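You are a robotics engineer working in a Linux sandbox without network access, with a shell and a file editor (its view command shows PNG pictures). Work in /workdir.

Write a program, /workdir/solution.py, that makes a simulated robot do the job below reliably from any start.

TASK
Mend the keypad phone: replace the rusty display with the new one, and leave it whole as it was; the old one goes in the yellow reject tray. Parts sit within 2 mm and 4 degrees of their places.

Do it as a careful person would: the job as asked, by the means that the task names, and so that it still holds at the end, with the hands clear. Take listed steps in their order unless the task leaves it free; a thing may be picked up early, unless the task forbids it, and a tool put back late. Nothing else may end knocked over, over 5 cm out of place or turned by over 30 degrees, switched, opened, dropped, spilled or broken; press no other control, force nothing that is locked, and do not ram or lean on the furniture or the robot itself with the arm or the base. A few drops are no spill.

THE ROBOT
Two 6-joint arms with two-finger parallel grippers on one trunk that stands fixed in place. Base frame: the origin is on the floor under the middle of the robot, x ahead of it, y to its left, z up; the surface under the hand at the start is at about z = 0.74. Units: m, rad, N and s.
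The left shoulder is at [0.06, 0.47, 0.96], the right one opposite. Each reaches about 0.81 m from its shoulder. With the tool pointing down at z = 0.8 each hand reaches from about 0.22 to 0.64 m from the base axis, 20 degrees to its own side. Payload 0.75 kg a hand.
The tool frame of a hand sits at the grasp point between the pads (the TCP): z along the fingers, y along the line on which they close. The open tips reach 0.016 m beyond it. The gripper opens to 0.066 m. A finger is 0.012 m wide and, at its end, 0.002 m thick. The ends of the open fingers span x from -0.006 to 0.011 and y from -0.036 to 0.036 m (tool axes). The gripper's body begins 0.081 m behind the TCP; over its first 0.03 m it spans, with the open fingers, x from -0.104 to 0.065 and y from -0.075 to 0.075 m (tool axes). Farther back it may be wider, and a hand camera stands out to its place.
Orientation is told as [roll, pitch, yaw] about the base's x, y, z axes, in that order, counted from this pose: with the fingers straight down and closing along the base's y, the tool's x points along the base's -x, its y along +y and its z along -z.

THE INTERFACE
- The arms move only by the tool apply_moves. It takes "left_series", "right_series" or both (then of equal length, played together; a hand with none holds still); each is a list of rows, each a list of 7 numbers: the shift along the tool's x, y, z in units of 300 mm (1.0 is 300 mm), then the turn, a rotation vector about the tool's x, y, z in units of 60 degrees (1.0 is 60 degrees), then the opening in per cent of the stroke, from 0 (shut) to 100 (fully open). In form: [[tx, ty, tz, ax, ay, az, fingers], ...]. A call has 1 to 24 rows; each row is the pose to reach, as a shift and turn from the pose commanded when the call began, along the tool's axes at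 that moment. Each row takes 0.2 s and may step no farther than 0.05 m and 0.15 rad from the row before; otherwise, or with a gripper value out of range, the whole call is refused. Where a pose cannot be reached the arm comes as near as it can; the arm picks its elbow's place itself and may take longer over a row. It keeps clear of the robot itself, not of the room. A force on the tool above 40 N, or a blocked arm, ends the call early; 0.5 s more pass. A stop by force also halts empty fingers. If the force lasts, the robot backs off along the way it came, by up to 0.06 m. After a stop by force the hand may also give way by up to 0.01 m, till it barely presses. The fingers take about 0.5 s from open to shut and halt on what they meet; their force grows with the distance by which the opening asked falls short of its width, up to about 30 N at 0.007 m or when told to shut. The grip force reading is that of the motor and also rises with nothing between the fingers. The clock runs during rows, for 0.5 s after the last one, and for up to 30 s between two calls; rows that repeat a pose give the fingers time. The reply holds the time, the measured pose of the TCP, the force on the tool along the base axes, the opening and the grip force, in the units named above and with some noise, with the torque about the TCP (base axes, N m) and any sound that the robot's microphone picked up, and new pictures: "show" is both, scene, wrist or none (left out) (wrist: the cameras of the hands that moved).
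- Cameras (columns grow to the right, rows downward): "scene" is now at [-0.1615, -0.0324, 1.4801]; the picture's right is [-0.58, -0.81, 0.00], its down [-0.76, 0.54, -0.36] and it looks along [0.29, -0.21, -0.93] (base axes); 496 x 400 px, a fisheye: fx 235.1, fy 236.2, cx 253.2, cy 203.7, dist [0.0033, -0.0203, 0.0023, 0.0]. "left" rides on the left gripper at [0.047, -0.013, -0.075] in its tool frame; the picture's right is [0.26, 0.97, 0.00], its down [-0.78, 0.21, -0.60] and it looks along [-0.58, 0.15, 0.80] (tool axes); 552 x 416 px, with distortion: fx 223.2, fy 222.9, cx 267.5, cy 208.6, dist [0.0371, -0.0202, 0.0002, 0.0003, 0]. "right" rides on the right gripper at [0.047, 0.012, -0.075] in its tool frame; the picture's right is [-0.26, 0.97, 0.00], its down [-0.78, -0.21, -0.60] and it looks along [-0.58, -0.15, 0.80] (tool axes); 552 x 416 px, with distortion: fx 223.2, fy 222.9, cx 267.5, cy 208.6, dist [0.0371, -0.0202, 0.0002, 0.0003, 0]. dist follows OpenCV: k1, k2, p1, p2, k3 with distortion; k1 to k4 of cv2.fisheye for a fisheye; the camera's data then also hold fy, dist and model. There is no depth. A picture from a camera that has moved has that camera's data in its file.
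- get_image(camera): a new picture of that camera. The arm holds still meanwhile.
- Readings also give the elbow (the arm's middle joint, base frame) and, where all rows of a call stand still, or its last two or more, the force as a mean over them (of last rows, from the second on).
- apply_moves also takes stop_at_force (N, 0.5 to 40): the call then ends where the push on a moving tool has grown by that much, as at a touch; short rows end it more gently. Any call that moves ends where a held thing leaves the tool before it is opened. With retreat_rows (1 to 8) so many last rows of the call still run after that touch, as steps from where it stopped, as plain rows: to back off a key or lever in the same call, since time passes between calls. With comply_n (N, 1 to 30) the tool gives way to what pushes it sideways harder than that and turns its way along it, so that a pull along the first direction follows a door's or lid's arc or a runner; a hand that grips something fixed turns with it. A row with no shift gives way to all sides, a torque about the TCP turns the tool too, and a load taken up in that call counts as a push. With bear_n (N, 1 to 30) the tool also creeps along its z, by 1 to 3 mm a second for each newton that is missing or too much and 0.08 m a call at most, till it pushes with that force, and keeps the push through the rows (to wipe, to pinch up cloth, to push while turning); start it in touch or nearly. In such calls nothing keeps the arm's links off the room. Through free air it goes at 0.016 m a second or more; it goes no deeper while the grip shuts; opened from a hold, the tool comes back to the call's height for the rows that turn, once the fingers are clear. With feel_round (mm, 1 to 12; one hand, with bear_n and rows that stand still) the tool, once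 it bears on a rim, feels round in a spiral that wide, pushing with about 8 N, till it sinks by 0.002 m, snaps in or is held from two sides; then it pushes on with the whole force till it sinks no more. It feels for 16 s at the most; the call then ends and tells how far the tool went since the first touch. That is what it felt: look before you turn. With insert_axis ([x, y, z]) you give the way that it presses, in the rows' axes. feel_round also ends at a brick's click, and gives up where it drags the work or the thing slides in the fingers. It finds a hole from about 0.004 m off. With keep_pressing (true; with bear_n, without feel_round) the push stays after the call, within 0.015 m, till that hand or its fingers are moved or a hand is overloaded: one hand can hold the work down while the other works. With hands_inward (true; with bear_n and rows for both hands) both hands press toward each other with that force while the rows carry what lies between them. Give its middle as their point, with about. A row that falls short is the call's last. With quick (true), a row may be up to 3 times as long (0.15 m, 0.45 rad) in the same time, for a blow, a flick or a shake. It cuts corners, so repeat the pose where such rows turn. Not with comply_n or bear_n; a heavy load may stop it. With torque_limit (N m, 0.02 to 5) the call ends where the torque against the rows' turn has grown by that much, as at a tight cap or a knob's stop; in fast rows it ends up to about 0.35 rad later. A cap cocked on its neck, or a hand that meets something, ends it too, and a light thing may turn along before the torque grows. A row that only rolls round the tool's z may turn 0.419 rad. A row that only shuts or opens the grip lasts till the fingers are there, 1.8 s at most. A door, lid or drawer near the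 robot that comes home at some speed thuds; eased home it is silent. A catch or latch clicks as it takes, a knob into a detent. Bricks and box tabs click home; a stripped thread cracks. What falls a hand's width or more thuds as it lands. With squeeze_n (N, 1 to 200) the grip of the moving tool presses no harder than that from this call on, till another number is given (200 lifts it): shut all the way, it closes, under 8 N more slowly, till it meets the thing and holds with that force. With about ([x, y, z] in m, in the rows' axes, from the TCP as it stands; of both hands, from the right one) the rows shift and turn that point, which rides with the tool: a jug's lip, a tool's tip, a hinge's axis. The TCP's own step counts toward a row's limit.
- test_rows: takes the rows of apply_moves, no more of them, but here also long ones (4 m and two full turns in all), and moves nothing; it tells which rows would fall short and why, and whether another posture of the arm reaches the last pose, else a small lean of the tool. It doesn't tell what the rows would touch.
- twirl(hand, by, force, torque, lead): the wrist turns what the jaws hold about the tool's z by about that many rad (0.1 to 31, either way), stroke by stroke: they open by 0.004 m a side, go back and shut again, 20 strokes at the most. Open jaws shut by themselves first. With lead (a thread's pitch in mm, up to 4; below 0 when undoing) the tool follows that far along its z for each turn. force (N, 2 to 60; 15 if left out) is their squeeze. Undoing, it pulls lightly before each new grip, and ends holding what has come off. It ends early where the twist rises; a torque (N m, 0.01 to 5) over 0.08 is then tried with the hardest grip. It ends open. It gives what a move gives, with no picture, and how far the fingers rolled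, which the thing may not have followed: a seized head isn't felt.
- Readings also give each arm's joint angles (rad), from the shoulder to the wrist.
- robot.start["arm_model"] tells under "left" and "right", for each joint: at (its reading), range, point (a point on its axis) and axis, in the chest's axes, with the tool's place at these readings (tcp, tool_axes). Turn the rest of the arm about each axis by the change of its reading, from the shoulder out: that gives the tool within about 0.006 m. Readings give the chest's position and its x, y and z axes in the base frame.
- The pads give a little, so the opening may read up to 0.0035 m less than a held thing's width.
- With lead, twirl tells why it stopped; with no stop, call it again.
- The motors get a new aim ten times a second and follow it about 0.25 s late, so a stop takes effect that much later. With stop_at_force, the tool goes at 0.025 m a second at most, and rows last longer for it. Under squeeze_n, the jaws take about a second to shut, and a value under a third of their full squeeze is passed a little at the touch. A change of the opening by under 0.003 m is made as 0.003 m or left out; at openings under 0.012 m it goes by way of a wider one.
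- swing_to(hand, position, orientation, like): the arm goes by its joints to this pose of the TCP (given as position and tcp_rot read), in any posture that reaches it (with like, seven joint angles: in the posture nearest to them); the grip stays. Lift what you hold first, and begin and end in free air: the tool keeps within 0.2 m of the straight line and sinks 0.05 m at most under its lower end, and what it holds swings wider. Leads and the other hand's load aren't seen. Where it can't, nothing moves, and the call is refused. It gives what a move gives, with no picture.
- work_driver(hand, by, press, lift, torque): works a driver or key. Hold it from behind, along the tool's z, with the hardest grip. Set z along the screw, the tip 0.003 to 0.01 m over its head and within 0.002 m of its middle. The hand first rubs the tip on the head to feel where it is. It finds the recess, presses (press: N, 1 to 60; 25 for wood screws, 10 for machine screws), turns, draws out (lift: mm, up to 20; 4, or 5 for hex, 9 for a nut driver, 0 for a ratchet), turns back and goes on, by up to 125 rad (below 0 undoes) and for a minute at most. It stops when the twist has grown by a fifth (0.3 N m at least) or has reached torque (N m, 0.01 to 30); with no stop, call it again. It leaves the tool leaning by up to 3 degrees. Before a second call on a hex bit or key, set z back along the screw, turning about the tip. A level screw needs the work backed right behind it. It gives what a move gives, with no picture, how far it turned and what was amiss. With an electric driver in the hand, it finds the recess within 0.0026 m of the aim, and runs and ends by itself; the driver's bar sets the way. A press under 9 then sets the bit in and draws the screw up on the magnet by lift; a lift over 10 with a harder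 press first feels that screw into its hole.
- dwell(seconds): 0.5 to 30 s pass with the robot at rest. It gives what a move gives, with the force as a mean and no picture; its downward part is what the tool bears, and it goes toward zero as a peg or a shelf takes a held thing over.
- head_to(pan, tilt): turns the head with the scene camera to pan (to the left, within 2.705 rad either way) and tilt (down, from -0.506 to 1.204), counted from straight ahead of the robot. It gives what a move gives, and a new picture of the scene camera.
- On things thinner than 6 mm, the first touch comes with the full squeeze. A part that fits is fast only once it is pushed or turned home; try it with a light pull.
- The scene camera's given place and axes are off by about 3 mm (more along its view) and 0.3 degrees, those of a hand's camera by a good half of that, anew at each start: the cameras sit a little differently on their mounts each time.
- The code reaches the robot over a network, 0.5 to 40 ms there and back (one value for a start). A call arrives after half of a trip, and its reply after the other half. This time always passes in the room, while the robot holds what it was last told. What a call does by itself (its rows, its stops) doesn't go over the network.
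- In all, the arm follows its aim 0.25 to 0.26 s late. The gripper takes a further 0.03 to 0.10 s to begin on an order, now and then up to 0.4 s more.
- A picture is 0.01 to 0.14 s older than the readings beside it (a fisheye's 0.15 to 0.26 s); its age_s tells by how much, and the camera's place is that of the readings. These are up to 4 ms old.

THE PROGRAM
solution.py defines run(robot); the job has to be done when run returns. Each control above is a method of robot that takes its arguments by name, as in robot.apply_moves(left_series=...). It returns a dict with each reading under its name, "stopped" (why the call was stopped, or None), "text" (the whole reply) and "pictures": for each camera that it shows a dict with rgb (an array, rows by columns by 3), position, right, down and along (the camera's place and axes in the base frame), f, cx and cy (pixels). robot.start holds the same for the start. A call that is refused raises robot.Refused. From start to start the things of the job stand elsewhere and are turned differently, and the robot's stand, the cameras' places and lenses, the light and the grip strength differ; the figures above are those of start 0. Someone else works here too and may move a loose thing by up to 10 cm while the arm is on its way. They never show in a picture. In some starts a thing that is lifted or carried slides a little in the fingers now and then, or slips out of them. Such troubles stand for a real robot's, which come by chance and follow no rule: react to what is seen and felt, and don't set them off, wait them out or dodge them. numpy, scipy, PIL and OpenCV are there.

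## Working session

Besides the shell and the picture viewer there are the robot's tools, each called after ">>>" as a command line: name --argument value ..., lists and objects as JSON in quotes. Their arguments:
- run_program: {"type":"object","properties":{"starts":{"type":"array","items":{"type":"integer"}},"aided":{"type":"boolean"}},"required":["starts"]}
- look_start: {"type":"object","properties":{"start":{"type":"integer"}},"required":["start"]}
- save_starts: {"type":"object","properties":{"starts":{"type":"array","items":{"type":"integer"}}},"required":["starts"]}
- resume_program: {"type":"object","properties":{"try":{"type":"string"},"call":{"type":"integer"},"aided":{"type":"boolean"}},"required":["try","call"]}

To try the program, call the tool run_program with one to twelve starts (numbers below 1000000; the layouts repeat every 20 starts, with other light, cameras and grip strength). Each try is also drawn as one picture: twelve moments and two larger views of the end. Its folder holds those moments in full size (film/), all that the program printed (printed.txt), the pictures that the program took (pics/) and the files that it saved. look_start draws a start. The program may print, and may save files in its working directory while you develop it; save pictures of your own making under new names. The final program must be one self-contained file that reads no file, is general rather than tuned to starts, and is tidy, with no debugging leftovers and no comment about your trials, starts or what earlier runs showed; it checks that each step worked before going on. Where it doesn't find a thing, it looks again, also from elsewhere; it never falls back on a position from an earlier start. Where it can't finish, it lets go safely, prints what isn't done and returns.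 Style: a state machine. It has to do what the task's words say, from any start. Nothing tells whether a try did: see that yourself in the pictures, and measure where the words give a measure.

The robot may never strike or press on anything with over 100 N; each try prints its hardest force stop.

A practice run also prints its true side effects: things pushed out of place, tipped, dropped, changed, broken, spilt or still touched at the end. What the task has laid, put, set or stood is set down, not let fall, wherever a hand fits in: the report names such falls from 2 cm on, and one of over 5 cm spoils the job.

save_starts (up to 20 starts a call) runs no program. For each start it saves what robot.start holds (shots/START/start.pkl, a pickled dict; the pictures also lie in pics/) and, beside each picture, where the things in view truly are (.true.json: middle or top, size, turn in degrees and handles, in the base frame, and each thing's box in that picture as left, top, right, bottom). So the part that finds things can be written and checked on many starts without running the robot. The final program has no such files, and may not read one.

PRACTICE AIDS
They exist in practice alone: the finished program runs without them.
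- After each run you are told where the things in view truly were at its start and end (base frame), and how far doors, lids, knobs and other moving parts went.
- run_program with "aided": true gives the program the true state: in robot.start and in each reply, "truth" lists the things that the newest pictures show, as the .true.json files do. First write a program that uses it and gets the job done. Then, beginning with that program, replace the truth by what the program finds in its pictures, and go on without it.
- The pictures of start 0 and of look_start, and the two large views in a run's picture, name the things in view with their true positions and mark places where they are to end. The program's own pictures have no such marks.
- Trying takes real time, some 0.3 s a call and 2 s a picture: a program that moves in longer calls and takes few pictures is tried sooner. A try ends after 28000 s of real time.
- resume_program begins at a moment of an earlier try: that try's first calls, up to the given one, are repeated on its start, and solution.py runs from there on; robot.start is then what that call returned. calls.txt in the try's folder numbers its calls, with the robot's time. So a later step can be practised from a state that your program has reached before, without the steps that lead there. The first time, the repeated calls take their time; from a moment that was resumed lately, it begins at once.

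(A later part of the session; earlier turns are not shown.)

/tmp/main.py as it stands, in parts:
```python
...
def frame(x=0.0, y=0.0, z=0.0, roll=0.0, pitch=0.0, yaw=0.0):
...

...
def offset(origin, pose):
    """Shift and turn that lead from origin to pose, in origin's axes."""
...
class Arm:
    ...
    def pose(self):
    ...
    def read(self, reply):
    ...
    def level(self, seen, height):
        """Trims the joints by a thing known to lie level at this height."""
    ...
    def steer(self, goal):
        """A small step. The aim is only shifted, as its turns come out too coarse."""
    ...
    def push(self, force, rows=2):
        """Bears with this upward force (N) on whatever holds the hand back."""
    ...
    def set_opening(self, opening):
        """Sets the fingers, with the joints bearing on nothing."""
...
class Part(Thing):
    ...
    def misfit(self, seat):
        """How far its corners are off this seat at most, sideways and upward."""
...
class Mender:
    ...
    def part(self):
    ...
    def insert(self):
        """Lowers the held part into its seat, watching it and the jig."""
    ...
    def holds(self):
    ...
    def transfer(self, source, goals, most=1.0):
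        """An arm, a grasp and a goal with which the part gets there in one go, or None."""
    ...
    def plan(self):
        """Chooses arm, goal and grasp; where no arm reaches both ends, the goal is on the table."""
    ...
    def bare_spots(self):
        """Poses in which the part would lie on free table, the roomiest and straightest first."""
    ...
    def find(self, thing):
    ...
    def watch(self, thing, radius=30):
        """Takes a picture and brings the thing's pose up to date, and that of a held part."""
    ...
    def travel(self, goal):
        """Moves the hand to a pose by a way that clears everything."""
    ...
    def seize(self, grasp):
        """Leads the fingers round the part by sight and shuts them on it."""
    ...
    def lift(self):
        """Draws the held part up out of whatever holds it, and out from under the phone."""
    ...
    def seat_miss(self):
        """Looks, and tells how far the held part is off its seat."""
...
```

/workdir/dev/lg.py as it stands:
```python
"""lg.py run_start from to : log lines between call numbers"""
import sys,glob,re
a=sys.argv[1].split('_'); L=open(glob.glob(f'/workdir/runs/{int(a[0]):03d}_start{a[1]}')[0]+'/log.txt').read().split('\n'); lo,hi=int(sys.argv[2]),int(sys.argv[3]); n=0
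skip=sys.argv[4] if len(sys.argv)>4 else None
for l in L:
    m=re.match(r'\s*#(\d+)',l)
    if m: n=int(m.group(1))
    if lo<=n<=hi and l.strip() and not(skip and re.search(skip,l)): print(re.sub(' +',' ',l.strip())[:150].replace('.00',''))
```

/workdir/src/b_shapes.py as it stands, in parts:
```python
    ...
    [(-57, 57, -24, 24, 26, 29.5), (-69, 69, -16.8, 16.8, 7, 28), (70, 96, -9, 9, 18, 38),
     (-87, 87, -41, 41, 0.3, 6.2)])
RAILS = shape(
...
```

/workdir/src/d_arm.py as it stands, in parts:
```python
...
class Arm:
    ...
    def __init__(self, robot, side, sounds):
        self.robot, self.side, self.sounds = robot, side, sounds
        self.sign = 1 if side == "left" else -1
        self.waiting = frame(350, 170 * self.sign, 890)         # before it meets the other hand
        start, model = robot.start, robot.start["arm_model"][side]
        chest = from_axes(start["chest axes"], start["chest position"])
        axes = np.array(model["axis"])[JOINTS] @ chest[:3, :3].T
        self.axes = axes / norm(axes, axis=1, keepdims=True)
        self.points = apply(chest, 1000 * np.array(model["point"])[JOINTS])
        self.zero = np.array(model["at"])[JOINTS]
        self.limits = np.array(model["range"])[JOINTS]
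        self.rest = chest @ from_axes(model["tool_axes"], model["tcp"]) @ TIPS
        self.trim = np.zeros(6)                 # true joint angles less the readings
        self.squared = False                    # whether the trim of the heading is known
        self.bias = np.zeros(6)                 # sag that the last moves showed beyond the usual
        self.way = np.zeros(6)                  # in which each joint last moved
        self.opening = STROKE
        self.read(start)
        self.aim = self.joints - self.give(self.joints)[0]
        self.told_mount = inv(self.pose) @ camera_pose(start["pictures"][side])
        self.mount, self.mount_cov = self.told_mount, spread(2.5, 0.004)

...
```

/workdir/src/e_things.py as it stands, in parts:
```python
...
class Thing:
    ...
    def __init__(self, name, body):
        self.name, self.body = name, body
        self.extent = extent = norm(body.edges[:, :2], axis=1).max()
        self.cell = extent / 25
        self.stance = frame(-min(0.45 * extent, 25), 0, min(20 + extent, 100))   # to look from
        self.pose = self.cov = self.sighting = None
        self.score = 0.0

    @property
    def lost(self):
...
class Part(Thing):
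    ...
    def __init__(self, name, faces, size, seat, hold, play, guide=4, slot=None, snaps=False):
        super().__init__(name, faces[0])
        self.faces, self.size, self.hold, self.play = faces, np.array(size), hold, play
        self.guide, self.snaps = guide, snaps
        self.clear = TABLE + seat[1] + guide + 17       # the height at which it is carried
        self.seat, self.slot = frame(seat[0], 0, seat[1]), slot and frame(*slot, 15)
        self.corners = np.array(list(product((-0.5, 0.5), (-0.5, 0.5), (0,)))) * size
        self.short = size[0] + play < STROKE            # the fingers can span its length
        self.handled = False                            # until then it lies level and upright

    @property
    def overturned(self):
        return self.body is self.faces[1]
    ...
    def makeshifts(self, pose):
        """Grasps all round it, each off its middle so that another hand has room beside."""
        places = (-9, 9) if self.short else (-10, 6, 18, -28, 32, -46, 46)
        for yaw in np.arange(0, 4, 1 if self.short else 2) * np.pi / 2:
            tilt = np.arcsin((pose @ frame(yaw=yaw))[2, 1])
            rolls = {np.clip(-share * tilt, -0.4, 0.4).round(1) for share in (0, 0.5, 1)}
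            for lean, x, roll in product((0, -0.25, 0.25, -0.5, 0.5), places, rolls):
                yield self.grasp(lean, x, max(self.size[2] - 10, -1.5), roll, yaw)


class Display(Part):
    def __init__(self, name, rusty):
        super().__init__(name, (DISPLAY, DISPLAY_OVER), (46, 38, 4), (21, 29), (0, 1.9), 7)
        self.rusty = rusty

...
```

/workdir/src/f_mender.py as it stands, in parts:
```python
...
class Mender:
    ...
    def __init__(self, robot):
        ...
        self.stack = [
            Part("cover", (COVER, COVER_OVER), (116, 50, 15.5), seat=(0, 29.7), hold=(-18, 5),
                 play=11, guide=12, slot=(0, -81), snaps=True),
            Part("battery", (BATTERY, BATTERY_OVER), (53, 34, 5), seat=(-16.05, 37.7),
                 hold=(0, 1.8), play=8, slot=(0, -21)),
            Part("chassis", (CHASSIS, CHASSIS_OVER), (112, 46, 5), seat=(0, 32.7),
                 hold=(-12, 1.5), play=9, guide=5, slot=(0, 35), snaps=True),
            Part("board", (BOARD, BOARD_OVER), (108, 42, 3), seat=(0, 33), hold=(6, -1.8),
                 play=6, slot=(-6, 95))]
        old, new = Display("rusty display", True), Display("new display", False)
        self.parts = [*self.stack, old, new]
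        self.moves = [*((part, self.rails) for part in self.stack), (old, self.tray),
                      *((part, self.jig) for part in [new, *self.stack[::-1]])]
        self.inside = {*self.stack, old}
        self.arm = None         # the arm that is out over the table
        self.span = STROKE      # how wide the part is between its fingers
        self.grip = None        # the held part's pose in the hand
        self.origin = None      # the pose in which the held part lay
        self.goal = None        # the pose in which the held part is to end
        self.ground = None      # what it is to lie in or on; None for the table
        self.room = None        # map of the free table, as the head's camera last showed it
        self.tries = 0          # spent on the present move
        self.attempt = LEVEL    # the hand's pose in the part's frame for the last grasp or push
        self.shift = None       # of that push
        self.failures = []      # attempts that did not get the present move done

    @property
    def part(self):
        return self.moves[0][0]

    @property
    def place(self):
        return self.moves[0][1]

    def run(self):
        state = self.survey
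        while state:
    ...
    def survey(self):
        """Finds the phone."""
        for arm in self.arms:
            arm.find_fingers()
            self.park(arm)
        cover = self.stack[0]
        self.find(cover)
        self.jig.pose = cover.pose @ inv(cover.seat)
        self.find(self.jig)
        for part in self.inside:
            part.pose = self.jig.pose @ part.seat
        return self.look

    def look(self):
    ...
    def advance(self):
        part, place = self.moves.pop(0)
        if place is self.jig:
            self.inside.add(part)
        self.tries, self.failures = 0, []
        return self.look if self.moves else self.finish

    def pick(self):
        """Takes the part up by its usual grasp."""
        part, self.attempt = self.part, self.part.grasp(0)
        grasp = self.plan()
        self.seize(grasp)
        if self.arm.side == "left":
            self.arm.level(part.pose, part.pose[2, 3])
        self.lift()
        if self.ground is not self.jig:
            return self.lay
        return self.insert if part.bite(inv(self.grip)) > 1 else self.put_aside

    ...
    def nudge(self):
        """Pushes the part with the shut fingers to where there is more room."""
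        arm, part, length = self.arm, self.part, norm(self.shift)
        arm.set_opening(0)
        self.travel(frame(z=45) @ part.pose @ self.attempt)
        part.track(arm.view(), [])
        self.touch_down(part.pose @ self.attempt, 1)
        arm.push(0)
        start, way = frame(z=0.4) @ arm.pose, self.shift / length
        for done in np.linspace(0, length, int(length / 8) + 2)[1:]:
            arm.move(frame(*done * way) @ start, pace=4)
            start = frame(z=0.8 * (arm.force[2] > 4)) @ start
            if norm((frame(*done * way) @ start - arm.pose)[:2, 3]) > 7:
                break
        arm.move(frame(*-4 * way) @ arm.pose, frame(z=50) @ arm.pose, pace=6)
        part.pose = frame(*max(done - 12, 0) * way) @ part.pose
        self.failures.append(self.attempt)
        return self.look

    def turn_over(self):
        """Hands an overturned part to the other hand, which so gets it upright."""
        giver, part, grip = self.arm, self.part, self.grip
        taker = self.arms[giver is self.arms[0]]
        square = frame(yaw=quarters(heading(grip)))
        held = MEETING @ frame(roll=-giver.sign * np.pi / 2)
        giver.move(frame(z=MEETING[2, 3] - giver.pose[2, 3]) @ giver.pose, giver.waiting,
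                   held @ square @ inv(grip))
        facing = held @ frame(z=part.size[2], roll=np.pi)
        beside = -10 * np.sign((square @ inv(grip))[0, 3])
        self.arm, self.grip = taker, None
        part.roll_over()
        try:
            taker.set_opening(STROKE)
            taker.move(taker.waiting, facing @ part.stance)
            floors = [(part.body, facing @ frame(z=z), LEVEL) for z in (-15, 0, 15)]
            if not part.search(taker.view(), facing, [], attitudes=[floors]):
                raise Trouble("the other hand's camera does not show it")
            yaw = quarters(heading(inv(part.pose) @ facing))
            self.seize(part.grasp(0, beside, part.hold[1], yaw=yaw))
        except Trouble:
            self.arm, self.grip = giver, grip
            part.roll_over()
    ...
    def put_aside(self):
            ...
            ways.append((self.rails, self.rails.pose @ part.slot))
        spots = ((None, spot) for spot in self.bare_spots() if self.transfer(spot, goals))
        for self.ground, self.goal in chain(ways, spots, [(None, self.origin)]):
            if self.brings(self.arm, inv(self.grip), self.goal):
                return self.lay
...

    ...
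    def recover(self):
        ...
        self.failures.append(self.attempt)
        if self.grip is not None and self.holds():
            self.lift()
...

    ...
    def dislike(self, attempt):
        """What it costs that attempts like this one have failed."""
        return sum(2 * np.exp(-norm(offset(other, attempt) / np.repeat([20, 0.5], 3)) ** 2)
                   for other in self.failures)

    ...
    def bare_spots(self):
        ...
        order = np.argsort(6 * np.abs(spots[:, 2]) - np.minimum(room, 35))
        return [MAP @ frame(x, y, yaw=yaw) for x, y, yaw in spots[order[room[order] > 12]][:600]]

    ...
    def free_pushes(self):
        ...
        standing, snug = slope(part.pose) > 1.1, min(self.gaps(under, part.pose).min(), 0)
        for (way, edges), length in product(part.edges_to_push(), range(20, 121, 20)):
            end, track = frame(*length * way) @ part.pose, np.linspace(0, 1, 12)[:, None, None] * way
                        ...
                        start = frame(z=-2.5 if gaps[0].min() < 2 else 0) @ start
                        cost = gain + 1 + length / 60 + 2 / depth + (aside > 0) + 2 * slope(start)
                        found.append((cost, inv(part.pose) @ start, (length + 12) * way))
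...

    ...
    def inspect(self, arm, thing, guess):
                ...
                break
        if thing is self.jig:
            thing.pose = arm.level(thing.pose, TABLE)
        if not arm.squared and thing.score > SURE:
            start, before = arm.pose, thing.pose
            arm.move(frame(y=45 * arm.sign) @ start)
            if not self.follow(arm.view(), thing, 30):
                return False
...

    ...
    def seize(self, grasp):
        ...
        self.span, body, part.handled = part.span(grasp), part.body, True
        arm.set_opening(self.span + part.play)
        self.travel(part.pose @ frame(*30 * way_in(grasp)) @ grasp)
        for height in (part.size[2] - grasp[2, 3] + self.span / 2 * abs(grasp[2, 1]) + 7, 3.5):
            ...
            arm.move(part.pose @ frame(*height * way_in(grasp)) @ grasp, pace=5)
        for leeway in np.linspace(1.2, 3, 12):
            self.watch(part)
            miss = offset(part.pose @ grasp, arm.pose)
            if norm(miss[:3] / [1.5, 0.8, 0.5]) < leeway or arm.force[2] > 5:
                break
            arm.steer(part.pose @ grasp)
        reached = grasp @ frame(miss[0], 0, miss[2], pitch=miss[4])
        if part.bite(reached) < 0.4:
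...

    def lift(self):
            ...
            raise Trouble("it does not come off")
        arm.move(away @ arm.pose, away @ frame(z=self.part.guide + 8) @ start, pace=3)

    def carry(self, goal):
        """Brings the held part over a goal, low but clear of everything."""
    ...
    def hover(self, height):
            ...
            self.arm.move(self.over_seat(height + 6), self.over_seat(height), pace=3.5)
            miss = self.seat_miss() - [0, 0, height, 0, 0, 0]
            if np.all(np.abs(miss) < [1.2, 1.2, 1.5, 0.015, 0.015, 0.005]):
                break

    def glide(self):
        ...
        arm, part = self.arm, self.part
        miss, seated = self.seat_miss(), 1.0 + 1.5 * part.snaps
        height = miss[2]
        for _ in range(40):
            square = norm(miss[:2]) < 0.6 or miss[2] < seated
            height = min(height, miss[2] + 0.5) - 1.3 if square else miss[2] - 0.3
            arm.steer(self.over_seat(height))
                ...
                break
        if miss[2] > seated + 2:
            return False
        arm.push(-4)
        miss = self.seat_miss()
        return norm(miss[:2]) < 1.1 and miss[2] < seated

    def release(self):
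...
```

View /workdir/pics/v.png

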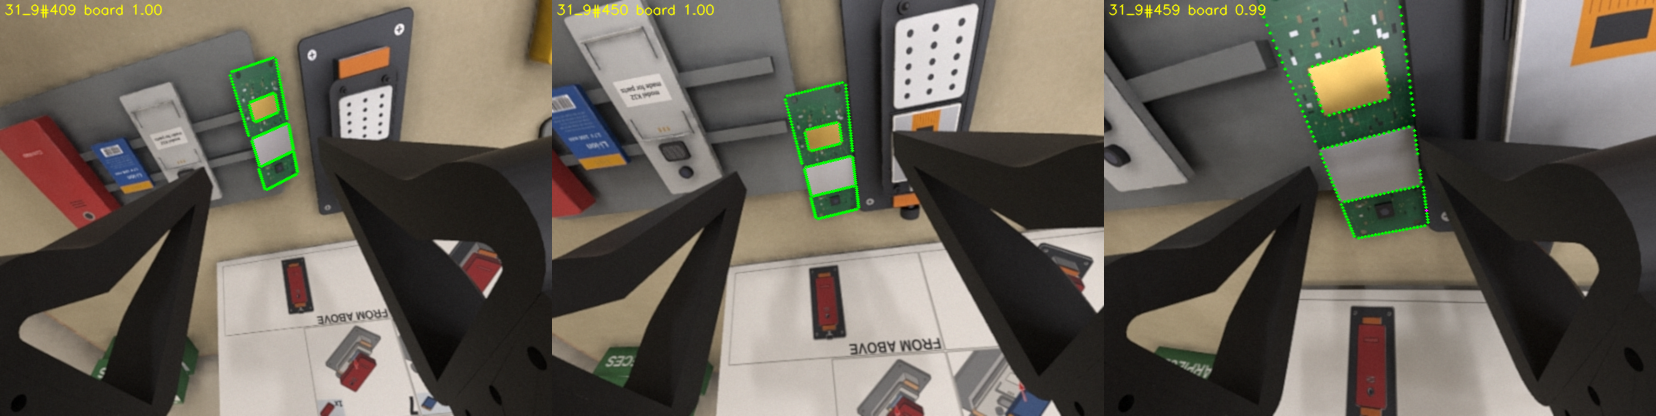

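```bash
cd /workdir; python3 dev/lg.py 31_18 575 682 'steer|move' | cut -c1-130 | grep -v 'jig ok' | grep -v 'board ok 0.9[0-9]/1[5-9]' | head -70; python3 dev/ov.py x -z 31_18:612 31_18:630 31_18:678
```

```text
#575 board ok 1/176/0.9 n1 [383.76 -112.01 774.96 | -3 6 -4] T[ 385 -110] z774 y0 t0
miss [-0.39 0.09 2 | -2 0 2]
-- lift
-- hover
#578 board ok 1/176/0.9 n1 [383.27 -111.96 786.65 | -2 6 -3] T[ 385 -110] z786 y0 t0
miss [-0.97 -0.04 13.46 | 0 -0 3]
#580 board ok 1/176/0.9 n1 [383.41 -112.59 779.57 | -6 8 -9] T[ 385 -111] z778 y0 t1
miss [-0.80 -0.57 6.29 | -5 3 -3]
#582 board ok 1/176/0.9 n1 [383.94 -112.07 781.31 | -1 4 -6] T[ 386 -110] z781 y0 t0
miss [-0.47 -0.06 8.15 | 1 -0 0]
-- glide
#583 board ok 1/176/0.9 n1 [383.94 -112.06 781.20 | -0 5 -6] T[ 386 -110] z781 y0 t0
miss [-0.67 -0.10 8.08 | 2 0 0]
#585 board ok 1/176/0.9 n1 [383.91 -112.21 780.99 | -1 5 -6] T[ 386 -110] z780 y0 t0
miss [-0.82 -0.27 7.89 | 2 1 0]
#587 board ok 1/176/0.9 n1 [384.23 -112.28 780.19 | -5 10 -6] T[ 386 -111] z779 y0 t1
miss [-0.45 -0.51 7.20 | -3 5 -0]
#589 board ok 1/176/0.9 n1 [384.32 -112.19 780.09 | -5 10 -6] T[ 386 -111] z779 y0 t1
miss [-0.33 -0.42 7.17 | -4 5 -0]
#591 board ok 1/176/0.9 n1 [384.98 -112.11 778.91 | -6 10 -7] T[ 387 -110] z778 y0 t1
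miss [0.39 0.07 5.93 | -4 5 -1]
#593 board ok 1/176/0.9 n1 [384.66 -112.27 777.73 | -7 11 -6] T[ 387 -110] z777 y0 t1
miss [0.20 -0.07 4.76 | -6 5 -0]
#595 board ok 1/176/0.9 n1 [385.21 -111.45 777.70 | -6 9 -6] T[ 387 -110] z777 y0 t1
miss [0.81 0.51 4.64 | -4 3 0]
#597 board ok 1/176/0.9 n1 [385.09 -111.59 777.75 | -8 10 -7] T[ 387 -110] z777 y0 t1
miss [0.76 0.33 4.69 | -6 3 -0]
#599 board ok 1/176/0.9 n1 [384.90 -111.75 777.71 | -8 11 -6] T[ 387 -110] z777 y0 t1
miss [0.64 0.13 4.71 | -7 4 -0]
#601 board ok 1/176/0.9 n1 [384.70 -112 777.78 | -10 12 -7] T[ 386 -110] z777 y0 t1
miss [0.48 -0.09 4.80 | -9 5 -1]
#603 board ok 1/176/0.9 n1 [385.18 -111.47 777.72 | -8 9 -7] T[ 387 -110] z777 y0 t1
miss [0.99 0.46 4.76 | -7 3 -1]
#605 board ok 1/176/0.9 n1 [384.69 -112.15 777.87 | -11 11 -7] T[ 386 -110] z777 y0 t1
miss [0.52 -0.09 4.84 | -10 5 -1]
#607 board ok 1/176/0.9 n1 [385.12 -111.61 777.84 | -8 8 -7] T[ 387 -110] z777 y0 t1
miss [0.97 0.51 4.78 | -8 2 -1]
#609 board ok 1/176/0.9 n1 [384.59 -111.98 777.98 | -11 11 -7] T[ 386 -110] z777 y0 t1
miss [0.44 -0.04 4.82 | -11 5 -1]
#611 board ok 1/176/0.9 n1 [382.94 -112.65 774.96 | -10 9 -5] T[ 384 -110] z774 y0 t1
miss [-1.14 -0.44 1.91 | -9 3 1]
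#613 board ok 1/176/0.9 n1 [382.93 -112.39 774.24 | -7 6 -5] T[ 385 -110] z773 y0 t0
miss [-1.14 -0.41 1.16 | -6 1 1]
#615 board ok 1/176/0.9 n1 [382.95 -112.44 774.09 | -6 5 -5] T[ 385 -110] z773 y0 t0
miss [-1.12 -0.46 1.01 | -4 -0 1]
push [-4] [388.78 -112.22 770.51 | 27 2 -5] f [-0.3 -0.1 10. ]
#617 board ok 1/176/0.9 n1 [382.99 -112.54 773.94 | -5 4 -5] T[ 385 -110] z773 y0 t0
miss [-1.09 -0.48 0.85 | -3 -2 1]
-- lift
-- hover
#620 board ok 1/176/0.9 n1 [383.03 -113.33 785.86 | -6 0 -5] T[ 385 -111] z785 y0 t0
miss [-1.12 -1.28 12.92 | -4 -5 1]
#622 board ok 1/176/0.9 n1 [383.48 -113.03 779.61 | -3 8 -2] T[ 385 -111] z779 y0 t0
miss [-0.75 -1.02 6.60 | -1 3 4]
-- glide
#623 board ok 1/176/0.9 n1 [383.49 -113.04 779.59 | -3 8 -2] T[ 385 -111] z779 y0 t0
miss [-0.76 -1.03 6.58 | -1 3 4]
#625 board ok 1/176/0.9 n1 [384.76 -111.48 779.08 | -6 12 -1] T[ 386 -110] z778 y0 t1
miss [0.48 0.38 6.20 | -5 7 5]
#627 board ok 1/176/0.9 n1 [384.81 -111.44 779.55 | -7 13 -1] T[ 387 -110] z779 y0 t1
miss [0.47 0.46 6.68 | -5 8 5]
#629 board ok 1/176/0.9 n1 [384.71 -111.30 780.33 | -8 14 -3] T[ 387 -109] z779 y0 t1
miss [0.28 0.62 7.37 | -6 9 3]
#631 board ok 1/176/0.9 n1 [384.82 -111.21 780.32 | -8 14 -3] T[ 387 -109] z779 y0 t1
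miss [0.30 0.69 7.34 | -5 9 3]
#633 board ok 1/176/0.9 n1 [384.82 -111.22 780.32 | -8 15 -4] T[ 387 -109] z779 y0 t1
miss [0.26 0.70 7.35 | -5 10 3]
#635 board ok 1/176/0.9 n1 [384.64 -111.30 780.39 | -9 15 -4] T[ 387 -109] z779 y0 t1
miss [0.08 0.58 7.44 | -6 10 2]
#637 board ok 1/176/0.9 n1 [384.64 -111.31 780.40 | -9 16 -4] T[ 387 -109] z779 y0 t1
```

View /workdir/pics/v.png

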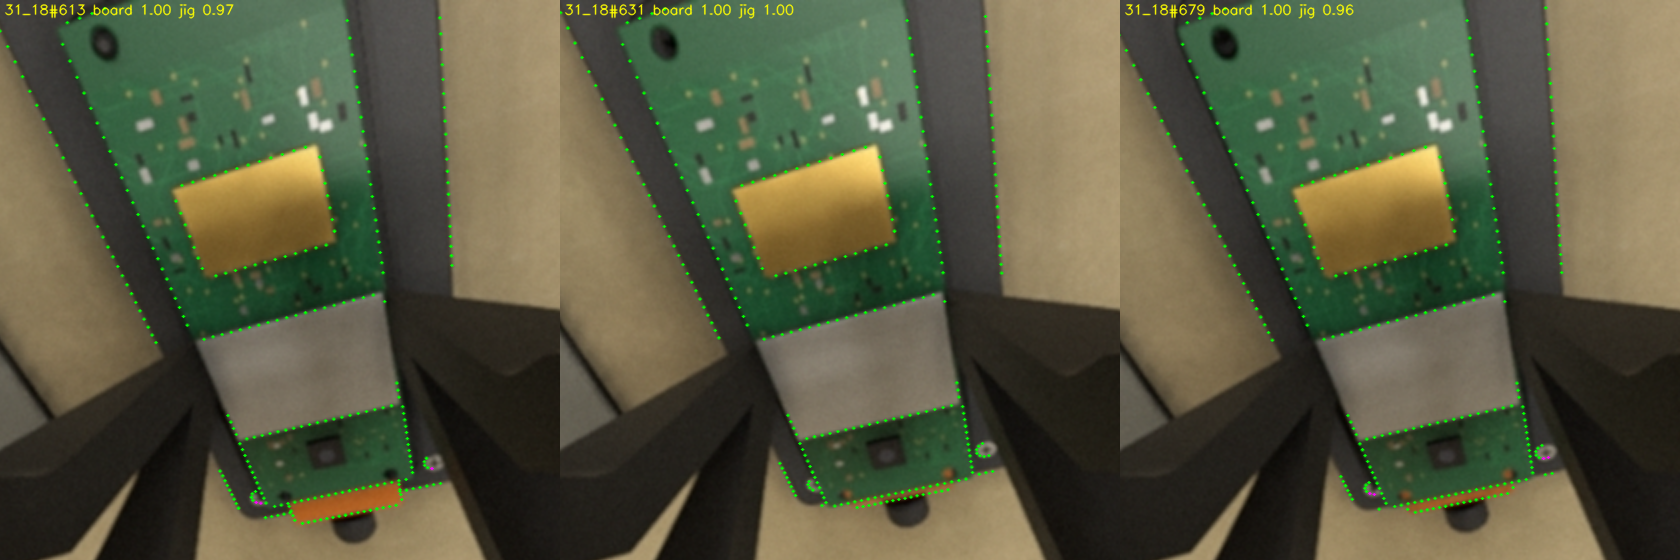

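```bash
cd /workdir; cat > dev/gl.py <<'E'
"""ends of glides and looks at seated parts"""
import sys,glob,re,collections,numpy as np
G=collections.defaultdict(list); K=collections.defaultdict(list); Pk=collections.defaultdict(list)
num=lambda s:[float(x) for x in re.findall(r'-?\d+\.?\d*',s)]
for d in sorted(glob.glob('/workdir/runs/*')):
    r=int(d.split('/')[-1][:3])
    if r<int(sys.argv[1]): continue
    try: L=open(d+'/log.txt').read().split('\n')
    except: continue
    tag=f"{r}_{d.split('start')[1]}"; ing=False; n=0
    for l in L:
        s=l.strip()
        if '== ' in s and s.split()[3:]: part=' '.join(s.split('>')[0].split()[3:])
        if s=='-- glide': ing=True; k=0; continue
        if ing and s.startswith('miss'): miss=num(s); k+=1
        if ing and re.match(r'#\d+ '+part,s): t=s[s.find(' T['):]; n=s.split()[0]
        if ing and (s.startswith('--') or 'PRINT' in s): G[part].append((s[:10],miss,k,tag+n,t)); ing=False
        m=re.match(r'seen (.*) look (\[.*?\]) (\[.*?\]) (\w+)',s)
        if m: K[m.group(1)].append((m.group(4),num(m.group(2)),num(m.group(3)),tag))
        m=re.match(r'seen (.*) pick (\[.*?\])',s)
        if m: Pk[m.group(1)].append(num(m.group(2)))
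np.set_printoptions(precision=2,suppress=True,linewidth=200)
for p,v in G.items():
    ok=np.array([e[1][:3]+[e[2]] for e in v if 'release' in e[0]])
    print(p,len(ok),'mean',ok.mean(0),'min',ok.min(0),'max',ok.max(0))
    for e in v:
        if 'release' not in e[0]: print('    ',e[1][:3],e[2],e[3],e[4])
for p,v in K.items():
    ok=np.array([e[1][:3]+e[2] for e in v if e[0]=='True'])
    if len(ok): print('look',p,len(ok),'mean',ok.mean(0),'min',ok.min(0),'max',ok.max(0))
    for e in v:
        if e[0]!='True' and e[2][0]<4: print('    ',e[1:])
for p,v in Pk.items(): v=np.array(v)[:,:3]; print('pick',p,len(v),'med',np.median(v,0),'sd',v.std(0))
E
python3 dev/gl.py 20
```

```text
new display 23 mean [-0.02  0.09  0.41 13.43] min [-0.66 -0.33 -0.15  8.  ] max [ 0.63  0.6   1.24 26.  ]
     [-0.14, 0.35, 1.24] 10 22_0#266  T[ 407 -110] z769 y0 t1
     [1.89, 1.28, 1.9] 14 22_0#301  T[ 409 -109] z769 y1 t2
     [0.39, 0.49, 1.86] 9 23_0#277  T[ 407 -110] z770 y0 t0
     [0.77, 1.04, 1.85] 17 24_1#377  T[507 -59] z769 y0 t1
     [1.17, 1.16, 1.78] 12 24_3#351  T[ 408 -159] z769 y0 t2
     [-0.86, -0.75, 0.72] 16 28_0#757  T[ 405 -111] z769 y0 t0
     [-2.5, -1.43, 1.46] 22 30_9#412  T[ 454 -211] z770 y0 t1
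board 15 mean [ 0.28  0.06  0.22 11.8 ] min [-0.23 -0.46  0.01  9.  ] max [ 0.61  0.36  0.71 22.  ]
     [1.06, 0.02, 13.67] 4 24_3#425  T[ 386 -160] z786 y0 t0
     [1.77, 1.77, 11.95] 6 24_3#451  T[ 386 -158] z784 y0 t0
     [1.63, 1.51, 10.32] 12 24_3#489  T[ 386 -159] z783 y1 t0
     [1.33, 1.11, 12.76] 8 24_3#519  T[ 386 -159] z785 y0 t0
     [0.57, 0.0, 12.55] 5 24_3#583  T[ 385 -160] z784 y0 t1
     [0.82, 0.77, 3.85] 14 24_3#617  T[ 386 -159] z776 y0 t0
     [1.15, 1.08, 10.54] 9 24_3#649  T[ 386 -159] z782 y0 t0
     [1.7, 1.33, 9.97] 8 24_3#671  T[ 387 -159] z782 y0 t1
     [0.34, -0.07, 12.22] 5 24_3#726  T[ 385 -160] z784 y0 t0
     [0.51, 0.26, 11.38] 6 24_3#752  T[ 386 -160] z783 y0 t0
     [1.43, 1.75, 14.97] 6 24_3#778  T[ 386 -158] z787 y0 t1
     [0.83, -0.08, 11.26] 8 24_3#808  T[ 386 -160] z783 y-1 t0
     [2.6, 1.92, 8.47] 9 24_3#879  T[ 387 -158] z781 y0 t0
     [2.05, 2.27, 8.09] 8 24_3#903  T[ 387 -158] z780 y0 t1
     [3.09, 3.35, 11.56] 6 24_3#929  T[ 388 -157] z784 y0 t0
     [0.51, 0.5, 2.06] 14 24_3#967  T[ 385 -160] z774 y0 t0
     [2.03, 2.3, 6.93] 20 24_3#1063  T[ 387 -158] z778 y0 t1
     [1.18, 1.21, 4.05] 18 24_3#1107  T[ 386 -159] z776 y0 t1
     [1.9, 1.89, 7.26] 18 24_3#1157  T[ 387 -158] z779 y0 t0
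     [2.09, 2.5, 8.15] 6 24_3#1177  T[ 387 -158] z780 y0 t0
     [-0.33, 0.27, 1.65] 12 31_18#545  T[ 385 -110] z773 y0 t2
     [-0.39, 0.09, 2.0] 13 31_18#575  T[ 385 -110] z774 y0 t0
     [-1.09, -0.48, 0.85] 18 31_18#617  T[ 385 -110] z773 y0 t0
     [1.18, 1.06, 4.23] 29 31_18#679  T[ 387 -109] z777 y0 t0
chassis 14 mean [ 0.34  0.02  0.75 12.29] min [ 0.08 -0.49 -1.32  7.  ] max [ 0.53  0.34  1.49 20.  ]
battery 12 mean [ 0.29  0.1  -0.14 14.58] min [-0.18 -0.39 -1.17  8.  ] max [ 0.82  0.89  0.44 29.  ]
cover 10 mean [-0.07  0.04  0.38 24.8 ] min [-0.49 -0.82 -3.12 17.  ] max [ 0.29  0.48  0.97 42.  ]
     [-0.19, 0.85, 14.47] 2 22_0#501  T[ 386 -111] z777 y0 t1
     [-0.41, -0.09, 14.77] 2 22_0#512  T[ 386 -112] z777 y0 t0
     [0.17, 0.79, 14.89] 6 22_0#531  T[ 387 -111] z777 y1 t0
     [-1.22, 1.89, 7.9] 18 22_0#577  T[ 385 -111] z770 y1 t1
     [0.06, 0.71, 7.59] 14 22_0#643  T[ 388 -111] z777 y0 t3
     [0.06, 0.2, 7.46] 11 22_0#676  T[ 388 -111] z777 y0 t2
     [0.01, 0.35, 7.62] 14 22_0#708  T[ 388 -111] z777 y0 t1
     [0.4, 1.11, 9.09] 8 22_0#731  T[ 388 -110] z777 y0 t3
     [-0.1, -1.3, 8.27] 8 25_1#588  T[485 -62] z778 y0 t0
     [-1.59, -1.63, 8.11] 19 25_6#582  T[ 383 -112] z778 y0 t0
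     [-0.49, -0.87, 8.66] 23 25_6#632  T[ 384 -111] z778 y0 t1
look new display 17 mean [ 0.15 -0.03 -0.34  0.35 -0.16] min [-0.51 -0.84 -0.46  0.11 -0.35] max [ 0.5   0.29 -0.2   0.97  0.06]
look board 9 mean [ 0.01 -0.03 -0.04  0.36  0.43] min [-0.28 -0.53 -0.31  0.22  0.17] max [0.23 0.39 0.25 0.54 0.65]
     ([-1.43, -1.99, 3.77, 7.0, -1.0, 4.0], [2.19, 3.96], '29_16')
look chassis 15 mean [-0.   -0.01  0.6   0.43  1.1 ] min [-0.17 -0.38 -0.14  0.19  0.33] max [0.2  0.44 1.35 0.88 2.13]
look battery 7 mean [ 0.03  0.24 -0.11  0.37  0.17] min [-0.38 -0.01 -0.25  0.27 -0.11] max [0.23 0.4  0.03 0.47 0.36]
look cover 14 mean [-0.01 -0.07  0.73  0.3   1.57] min [-0.28 -0.26 -0.23  0.12  0.44] max [0.24 0.05 1.59 0.58 2.45]
pick cover 47 med [ 0.11  0.24 -0.15] sd [0.05 0.05 0.15]
pick battery 43 med [ 0.02 -0.05  0.  ] sd [0.31 0.17 0.3 ]
pick chassis 43 med [0.18 0.01 0.04] sd [0.16 0.33 0.32]
pick board 41 med [-0.05 -0.05  0.1 ] sd [0.36 0.37 0.2 ]
pick rusty display 37 med [-0.1   0.02  0.17] sd [0.25 0.07 0.26]
```

```bash
cd /workdir; cat >> dev/gl.py <<'E'
size={'new display':(46,38),'board':(108,42),'chassis':(112,46),'battery':(53,34),'cover':(116,50)}
for p,v in G.items():
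    l,w=size[p]; f=lambda m:(round(max(abs(m[0])+abs(m[5])*w/2e3,abs(m[1])+abs(m[5])*l/2e3),1),round(m[2]+abs(m[3])*w/2e3+abs(m[4])*l/2e3,1))
    print(p,'REL',sorted(f(e[1])[::-1] for e in v if 'release' in e[0])[-6:],'\n   NO',sorted((f(e[1])[::-1],e[3]) for e in v if 'release' not in e[0])[:7])
E
python3 dev/gl.py 20 | tail -10
```

```text
new display REL [(0.8, 0.5), (0.8, 0.5), (0.9, 0.7), (1.0, 0.7), (1.2, 0.6), (1.8, 0.5)] 
   NO [((0.8, 0.9), '28_0#757'), ((1.8, 2.6), '30_9#412'), ((1.9, 0.3), '22_0#266'), ((2.1, 0.6), '23_0#277'), ((2.2, 1.1), '24_1#377'), ((2.2, 1.2), '24_3#351'), ((2.9, 2.1), '22_0#301')]
board REL [(0.6, 0.4), (0.7, 0.4), (0.8, 0.5), (0.8, 0.5), (0.9, 0.4), (1.6, 0.3)] 
   NO [((1.0, 1.1), '31_18#617'), ((2.0, 0.4), '31_18#575'), ((2.4, 0.6), '24_3#967'), ((2.8, 0.4), '31_18#545'), ((4.1, 0.8), '24_3#617'), ((4.4, 1.2), '31_18#679'), ((4.4, 1.6), '24_3#1107')]
chassis REL [(1.6, 0.3), (1.6, 0.7), (1.8, 0.6), (1.8, 0.6), (1.9, 0.6), (2.6, 0.7)] 
   NO []
battery REL [(0.1, 0.9), (0.3, 0.2), (0.3, 0.4), (0.3, 0.8), (0.4, 0.2), (0.8, 0.4)] 
   NO []
cover REL [(1.1, 0.4), (1.2, 0.3), (1.4, 0.3), (1.4, 0.6), (1.4, 0.6), (1.5, 0.3)] 
   NO [((7.9, 0.5), '22_0#708'), ((8.0, 0.3), '22_0#676'), ((8.1, 0.8), '22_0#643'), ((8.5, 1.5), '25_1#588'), ((8.5, 3.0), '22_0#577'), ((8.6, 1.9), '25_6#582'), ((9.0, 1.1), '25_6#632')]
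```

```bash
cd /workdir; python3 dev/lg.py 31_19 335 366 | cut -c1-125; python3 dev/lg.py 31_18 135 148 | cut -c1-125; python3 dev/ov.py x -z 31_19:364 31_18:147 31_14:236
```

```text
#337 new display ok 1/187/0.9 n1 [417.17 11.49 739.33 | -2 2 -25] T[416 11] z740 y-2 t0
move [-1.37 -1.88 -1.60 | -8 5 -2] f [-1.2 -1. 1.6]
#339 new display ok 1/185/0.9 n1 [417.11 11.60 739.74 | 0 2 -24] T[416 11] z740 y-2 t0
move [-0.85 0.20 -1.08 | -0 4 -1] f [-1.4 -0.5 1.6]
#341 new display ok 0.99/187/0.9 n1 [417.02 11.45 739.68 | 2 2 -23] T[416 11] z740 y-2 t0
steer [-1.41 -0.72 -1.03 | -6 8 -1] f [-4.4 -5.4 3.3]
#343 new display ok 1/187/0.9 n1 [416.95 11.25 739.61 | 3 2 -23] T[416 11] z740 y-2 t0
steer [1.28 2.23 1.85 | -5 7 -2] f [-4.1 -6.3 1.4]
#345 new display ok 0.99/182/0.9 n1 [417.26 11.47 739.65 | 2 2 -24] T[416 11] z740 y-2 t0
steer [0.85 0.95 1.71 | -9 8 -2] f [0. 0.2 0.1]
#347 new display ok 1/186/0.9 n1 [417.02 11.56 739.53 | 3 1 -24] T[416 11] z740 y-2 t0
steer [0.95 0.55 1.84 | -10 11 -3] f [ 0.2 -0.1 -0.9]
#349 new display ok 1/186/0.9 n1 [416.93 11.53 739.51 | 3 1 -23] T[416 11] z740 y-2 t0
steer [1.04 0.58 1.95 | -10 11 -1] f [ 1.6 2.1 -0.9]
#351 new display ok 1/186/0.9 n1 [416.93 11.57 739.53 | 3 1 -24] T[416 11] z740 y-2 t0
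steer [0.70 -0.08 1.93 | -12 13 -1] f [ 1.1 2.3 -1.7]
#353 new display ok 1/187/0.9 n1 [417.03 11.59 739.61 | 3 1 -23] T[416 11] z740 y-2 t0
steer [0.60 -0.11 1.86 | -12 13 -1] f [2.3 2.3 0.3]
#355 new display ok 0.99/187/0.9 n1 [417.08 11.58 739.63 | 3 1 -23] T[416 11] z740 y-2 t0
steer [0.55 -0.10 1.83 | -12 13 -2] f [-0.4 0.2 0.4]
#357 new display ok 0.99/187/0.9 n1 [417.07 11.60 739.64 | 4 1 -22] T[416 11] z740 y-2 t0
steer [0.80 0.11 1.82 | -11 11 -2] f [-0.5 -0.1 0.6]
#359 new display ok 1/187/0.9 n1 [417.07 11.57 739.66 | 4 1 -23] T[416 11] z740 y-2 t0
steer [0.80 0.13 1.80 | -11 11 -2] f [-1.4 -1.9 -0.2]
#361 new display ok 0.99/187/0.9 n1 [417.09 11.57 739.67 | 4 1 -23] T[416 11] z740 y-2 t0
steer [0.88 0.24 1.89 | -11 11 -1] f [-0.3 -1.1 0.5]
#363 new display ok 0.99/187/0.9 n1 [417.06 11.54 739.69 | 4 1 -23] T[416 11] z740 y-2 t0
steer [1.11 0.48 1.38 | -10 11 -1] f [2.5 3.2 0.8]
PRINT new display to jig: the fingers do not get round it
#364 == recover new display > jig
-- release
open 45000000000001 -> 44.8 [418.32 12.54 743.66 | -6 -140 -23] f [ 2.4 3.8 -1. ]
move [0.74 1.15 0.30 | 4 -0 -4] f [ 1.9 2.5 -2. ]
#135 == look board > rails
move [0.43 0.06 -0.07 | 1 -2 -2] f [ 3. 2.4 -1.2]
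#137 board ok 0.96/214/0.9 n5 [379.59 -126.87 776.03 | -190 -13 -14] T[ 381 -123] z773 y0 t10
#137 == salvage board > rails
#138 jig ok 0.99/271/1.0 n1 [383.67 -113.53 739.87 | -6 4 -7] T[ 385 -110] z766 y0 t0
#138 rails ok 1/68/0.9 n1 [352.30 -312.90 740.49 | 1 3 -6]
grasps 183 1.4 b3.0 [6 1.09 -3.86 | 200 0 0] 1.7 b2.8 [-10 1.44 -5.59 | 200 0 0]
#138 == rescue board > rails
open 47.75880426171734 -> 47.8 [355.30 -124.73 871.07 | 1 -4 -8] f [ 1.5 0.2 -0.7]
move [0.62 -0.77 -0.21 | 1 3 1] f [-0.1 0.7 1.1]
#141 board ok 0.95/214/0.9 n1 [379.79 -126.10 776.07 | -181 -12 -11] T[ 381 -123] z773 y0 t10
move [-0.69 -0.21 -0.59 | 1 1 3] f [ 0. -0.7 0.4]
#143 board ok 0.97/214/0.9 n1 [379.95 -126.05 776.16 | -177 -12 -10] T[ 381 -123] z773 y0 t10
move [-0.91 -0.14 0.02 | -4 -1 3] f [-0.1 -0.2 1.6]
#145 board ok 0.96/210/0.9 n1 [379.82 -126.07 776.32 | -177 -10 -9] T[ 381 -123] z773 y0 t10
steer [-0.63 0.04 3.03 | -3 -2 5] f [-3.1 -1.9 9.1]
#147 board ok 0.99/208/0.9 n1 [379.83 -125.90 776.32 | -177 -10 -10] T[ 381 -123] z773 y0 t10
PRINT board to rails: the fingers do not get round it
#147 == recover board > rails
-- release
open 47.75880426171734 -> 47.7 [351.29 -125.37 773.37 | 22 -11 -1] f [ 1.6 -0.3 3.4]
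move [0.46 -0.47 -0.15 | 1 -2 -5] f [-0.4 1.3 -2.1]
```

View /workdir/pics/v.png

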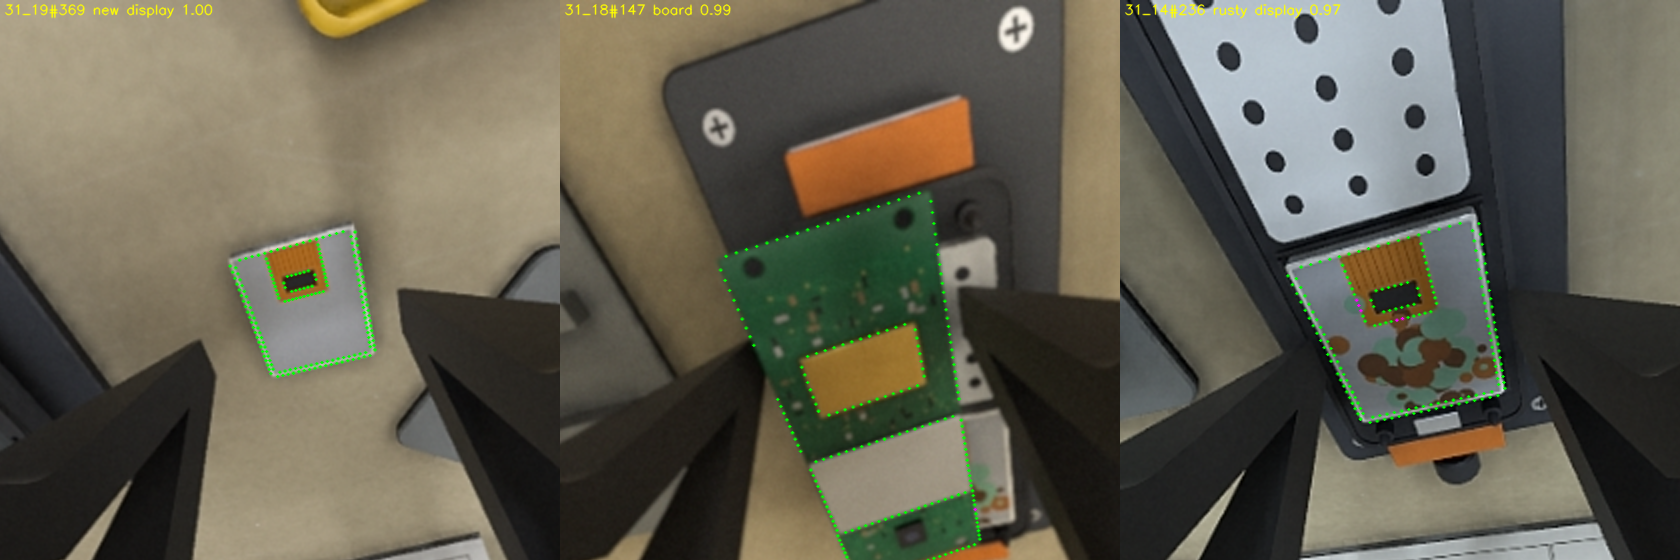

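```bash
cd /workdir; cat dev/ed.py; cp -r src /tmp/src_031; python3 - <<'E'
import sys; sys.path.insert(0,'dev')
def sub(f,a,b):
    p=f'/workdir/src/{f}.py'; s=open(p).read(); assert s.count(a)==1,(f,a,s.count(a)); open(p,'w').write(s.replace(a,b))
# model
sub('b_shapes',"""     (-87, 87, -41, 41, 0.3, 6.2)])""","""     (-87, 87, -41, 41, 0.3, 6.2), (-45.5, -7, -18.3, 18.3, 29, 32.5)])""")
# things
sub('e_things',"""        self.pose = self.cov = self.sighting = None
        self.score = 0.0
""","""        self.pose = self.cov = self.sighting = None
        self.score = 0.0
        self.handled = False                            # until then it lies level and upright
""")
sub('e_things',"""        self.handled = False                            # until then it lies level and upright

    @property
    def overturned""","""
    @property
    def overturned""")
sub('e_things',"""        self.guide, self.snaps = guide, snaps
""","""        self.guide, self.snaps = guide, snaps
        self.sunk = min(0.7 * guide, 3.2)               # lower than this, its guides hold it
""")
sub('e_things',"(21, 29), (0, 1.9), 7)","(21, 29), (0, 1.5), 7, 2.2)")
sub('e_things',"""        places = (-9, 9) if self.short else (-10, 6, 18, -28, 32, -46, 46)
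""","""        places = (-9, 9) if self.short else range(-48, 49, 6)
""")
sub('e_things',"""        \"\"\"Grasps all round it, each off its middle so that another hand has room beside.\"\"\"""","""        \"\"\"Grasps all round it, each with room beside it for another hand.\"\"\"""")
# arm
sub('d_arm',"""        self.squared = False                    # whether the trim of the heading is known
""","""        self.levelled = self.squared = False    # whether the trims of tilt and heading are known
""")
# mender
f='f_mender'
sub(f,"""                 play=6, slot=(-6, 95))]""","""                 play=6, guide=4.5, slot=(-6, 95))]""")
sub(f,"""        self.attempt = LEVEL    # the hand's pose in the part's frame for the last grasp or push
        self.shift = None       # of that push
        self.failures = []      # attempts that did not get the present move done
""","""        self.attempt = None     # the hand's pose in the part's frame for a makeshift grasp or push
        self.shift = None       # of that push
        self.failures = []      # poses of the hand that were tried since a part last came up
""")
sub(f,"""        self.tries, self.failures = 0, []
""","""        self.tries = 0
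""")
sub(f,"""        part, self.attempt = self.part, self.part.grasp(0)
        grasp = self.plan()
        self.seize(grasp)
        if self.arm.side == "left":
            self.arm.level(part.pose, part.pose[2, 3])
        self.lift()
""","""        part = self.part
        self.seize(self.plan())
        self.lift()
""")
sub(f,"""        arm.set_opening(0)
        self.travel(frame(z=45) @ part.pose @ self.attempt)
""","""        self.failures.append(part.pose @ self.attempt)
        arm.set_opening(0)
        self.travel(frame(z=45) @ part.pose @ self.attempt)
""")
sub(f,"""        self.failures.append(self.attempt)
        return self.look
""","""        return self.look
""")
sub(f,"""        self.failures.append(self.attempt)
        if self.grip is not None and self.holds():""","""        if self.grip is not None and self.holds():""")
sub(f,"""        beside = -10 * np.sign((square @ inv(grip))[0, 3])
""","""        taken = (square @ inv(grip))[0, 3]
        beside = 0 if abs(taken) > 18 else taken - np.copysign(18, taken)
""")
sub(f,"part.grasp(0, beside, part.hold[1], yaw=yaw)","part.grasp(0.15, beside, part.hold[1], yaw=yaw)")
sub(f,"""        spots = ((None, spot) for spot in self.bare_spots() if self.transfer(spot, goals))
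        for self.ground, self.goal in chain(ways, spots, [(None, self.origin)]):
""","""        spots = self.bare_spots()
        spots = chain((spot for spot in spots if self.transfer(spot, goals)), spots, [self.origin])
        for self.ground, self.goal in chain(ways, ((None, spot) for spot in spots)):
""")
sub(f,"""        return sum(2 * np.exp(-norm(offset(other, attempt) / np.repeat([20, 0.5], 3)) ** 2)
                   for other in self.failures)""","""        misses = [offset(other, self.part.pose @ attempt) for other in self.failures]
        return sum(2 * np.exp(-norm(miss / np.repeat([20, 0.5], 3)) ** 2) for miss in misses)""")
sub(f,"order[room[order] > 12]][:600]]","order[room[order] > 2]][:900]]")
sub(f,"range(20, 121, 20)):","range(20, 161, 20)):")
sub(f,"cost = gain + 1 + length / 60 + 2 / depth","cost = gain + 1 + way[0] + length / 80 + 2 / depth")
sub(f,"""        if thing is self.jig:
            thing.pose = arm.level(thing.pose, TABLE)
        if not arm.squared and thing.score > SURE:
""","""        if thing is self.jig:
            thing.pose, arm.levelled = arm.level(thing.pose, TABLE), True
        elif not arm.levelled and not thing.handled and thing.score > SURE:
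            thing.pose = arm.level(thing.pose, thing.pose[2, 3])
        if not arm.squared and thing in self.parts and thing.score > SURE:
""")
sub(f,"""        arm.set_opening(self.span + part.play)
        self.travel(part.pose""","""        self.failures.append(part.pose @ grasp)
        arm.set_opening(self.span + part.play)
        self.travel(part.pose""")
sub(f,"""        for leeway in np.linspace(1.2, 3, 12):
            self.watch(part)
            miss = offset(part.pose @ grasp, arm.pose)
            if norm(miss[:3] / [1.5, 0.8, 0.5]) < leeway or arm.force[2] > 5:
                break
            arm.steer(part.pose @ grasp)
""","""        miss = np.full(6, np.inf)
        for leeway in np.linspace(1.2, 3, 12):
            self.watch(part)
            before, miss = miss, offset(part.pose @ grasp, arm.pose)
            if norm(miss[:3] / [1.5, 0.8, 0.5]) < leeway or arm.force[2] > 5:
                break
            stalled = miss[2] > 0.5 and abs(miss[2] - before[2]) < 0.15
            (arm.move if stalled else arm.steer)(part.pose @ grasp)
""")
sub(f,"""z=self.part.guide + 8) @ start, pace=3)
""","""z=self.part.guide + 8) @ start, pace=3)
        self.failures.clear()
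""")
sub(f,"""        miss, seated = self.seat_miss(), 1.0 + 1.5 * part.snaps
""","""        miss = self.seat_miss()
""")
sub(f,"or miss[2] < seated\n            height","or miss[2] < 0.7 * part.sunk\n            height")
sub(f,"""        if miss[2] > seated + 2:
            return False
        arm.push(-4)
        miss = self.seat_miss()
        return norm(miss[:2]) < 1.1 and miss[2] < seated
""","""        if miss[2] > part.sunk + 1.5:
            return False
        arm.push(-4)
        self.watch(self.jig)
        aside, above = part.misfit(self.jig.pose @ part.seat)
        return aside < 1.6 and above < part.sunk
""")
E
cat > /tmp/t.sh <<'E'
cd /workdir; python3 dev/replay.py 31_9:410:board 31_9:433:board 31_9:451:board 31_18:138:board 31_12:450:board
E
sh /tmp/t.sh
```

```text
def sub(f,*pairs):
    p='/workdir/'+f; s=open(p).read()
    for a,b in zip(pairs[::2],pairs[1::2]):
        assert s.count(a)==1,(f,s.count(a),a[:80]); s=s.replace(a,b)
    open(p,'w').write(s)
def between(f,a,b,new):
    p='/workdir/'+f; s=open(p).read(); assert s.count(a)==1,(f,s.count(a),a); i=s.index(a); j=s.index(b,i+1) if b else len(s)
    open(p,'w').write(s[:i]+new+s[j:])
31_9:410:board  1.00 [-27.53 -78.06 9.39 | -517 -10 3] handy False
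  grasps 17 4.7 b1.4 [0.00 1.74 -4.14 | 300 0 0] 5.6 b1.4 [0.00 1.74 -4.14 | -0 -469 3106]
  pushes 192 4.3 [65.94 4.74 -5.21 | 524 8 -4] [-112.   -1.   -0.] 4.6 [65.94 4.74 -5.21 | 524 8 -4] [-132.   -1.   -0.] 10.3s
31_9:433:board  1.00 [38.07 -66.47 8.23 | -306 15 75] handy False
  grasps 0
  pushes 79 3.7 [66.34 3.39 -7.50 | 313 -19 -75] [-32.  -2.   0.] 4.3 [66.28 2.77 -5.60 | 302 -267 -114] [-32.  -2.   0.] 2.9s
31_9:451:board  1.00 [32.99 -63.46 3.29 | -158 -3 8] handy False
  grasps 0
  pushes 149 4.0 [66.01 1.29 -4.78 | 164 -0 -8] [-152.   -1.    0.] 4.3 [66.01 1.29 -4.78 | 164 -0 -8] [-172.   -1.    0.] 9.5s
31_18:138:board  0.96 [-4.26 -13.55 36.41 | -196 -13 -8] handy False
  grasps 242 1.4 b3.0 [6.00 1.09 -3.86 | 200 0 0] 1.6 b3.0 [12.00 1.09 -3.86 | 200 0 0]
  pushes 383 2.0 [65.93 1.40 -3.87 | 201 8 14] [-72.   1.  -0.] 2.2 [65.93 1.40 -3.87 | 201 8 14] [-92.   1.  -0.] 15.4s
31_12:450:board ^ 1.00 [-6.90 -53.57 4.10 | 232 -14 64] handy False
  grasps 0
  pushes 188 3.0 [65.87 -1.62 -3.93 | -230 11 -62] [-112.   -7.   -0.] 3.5 [65.82 -2.19 -6.37 | -236 -237 -33] [-112.   -7.   -0.] 10.8s
```

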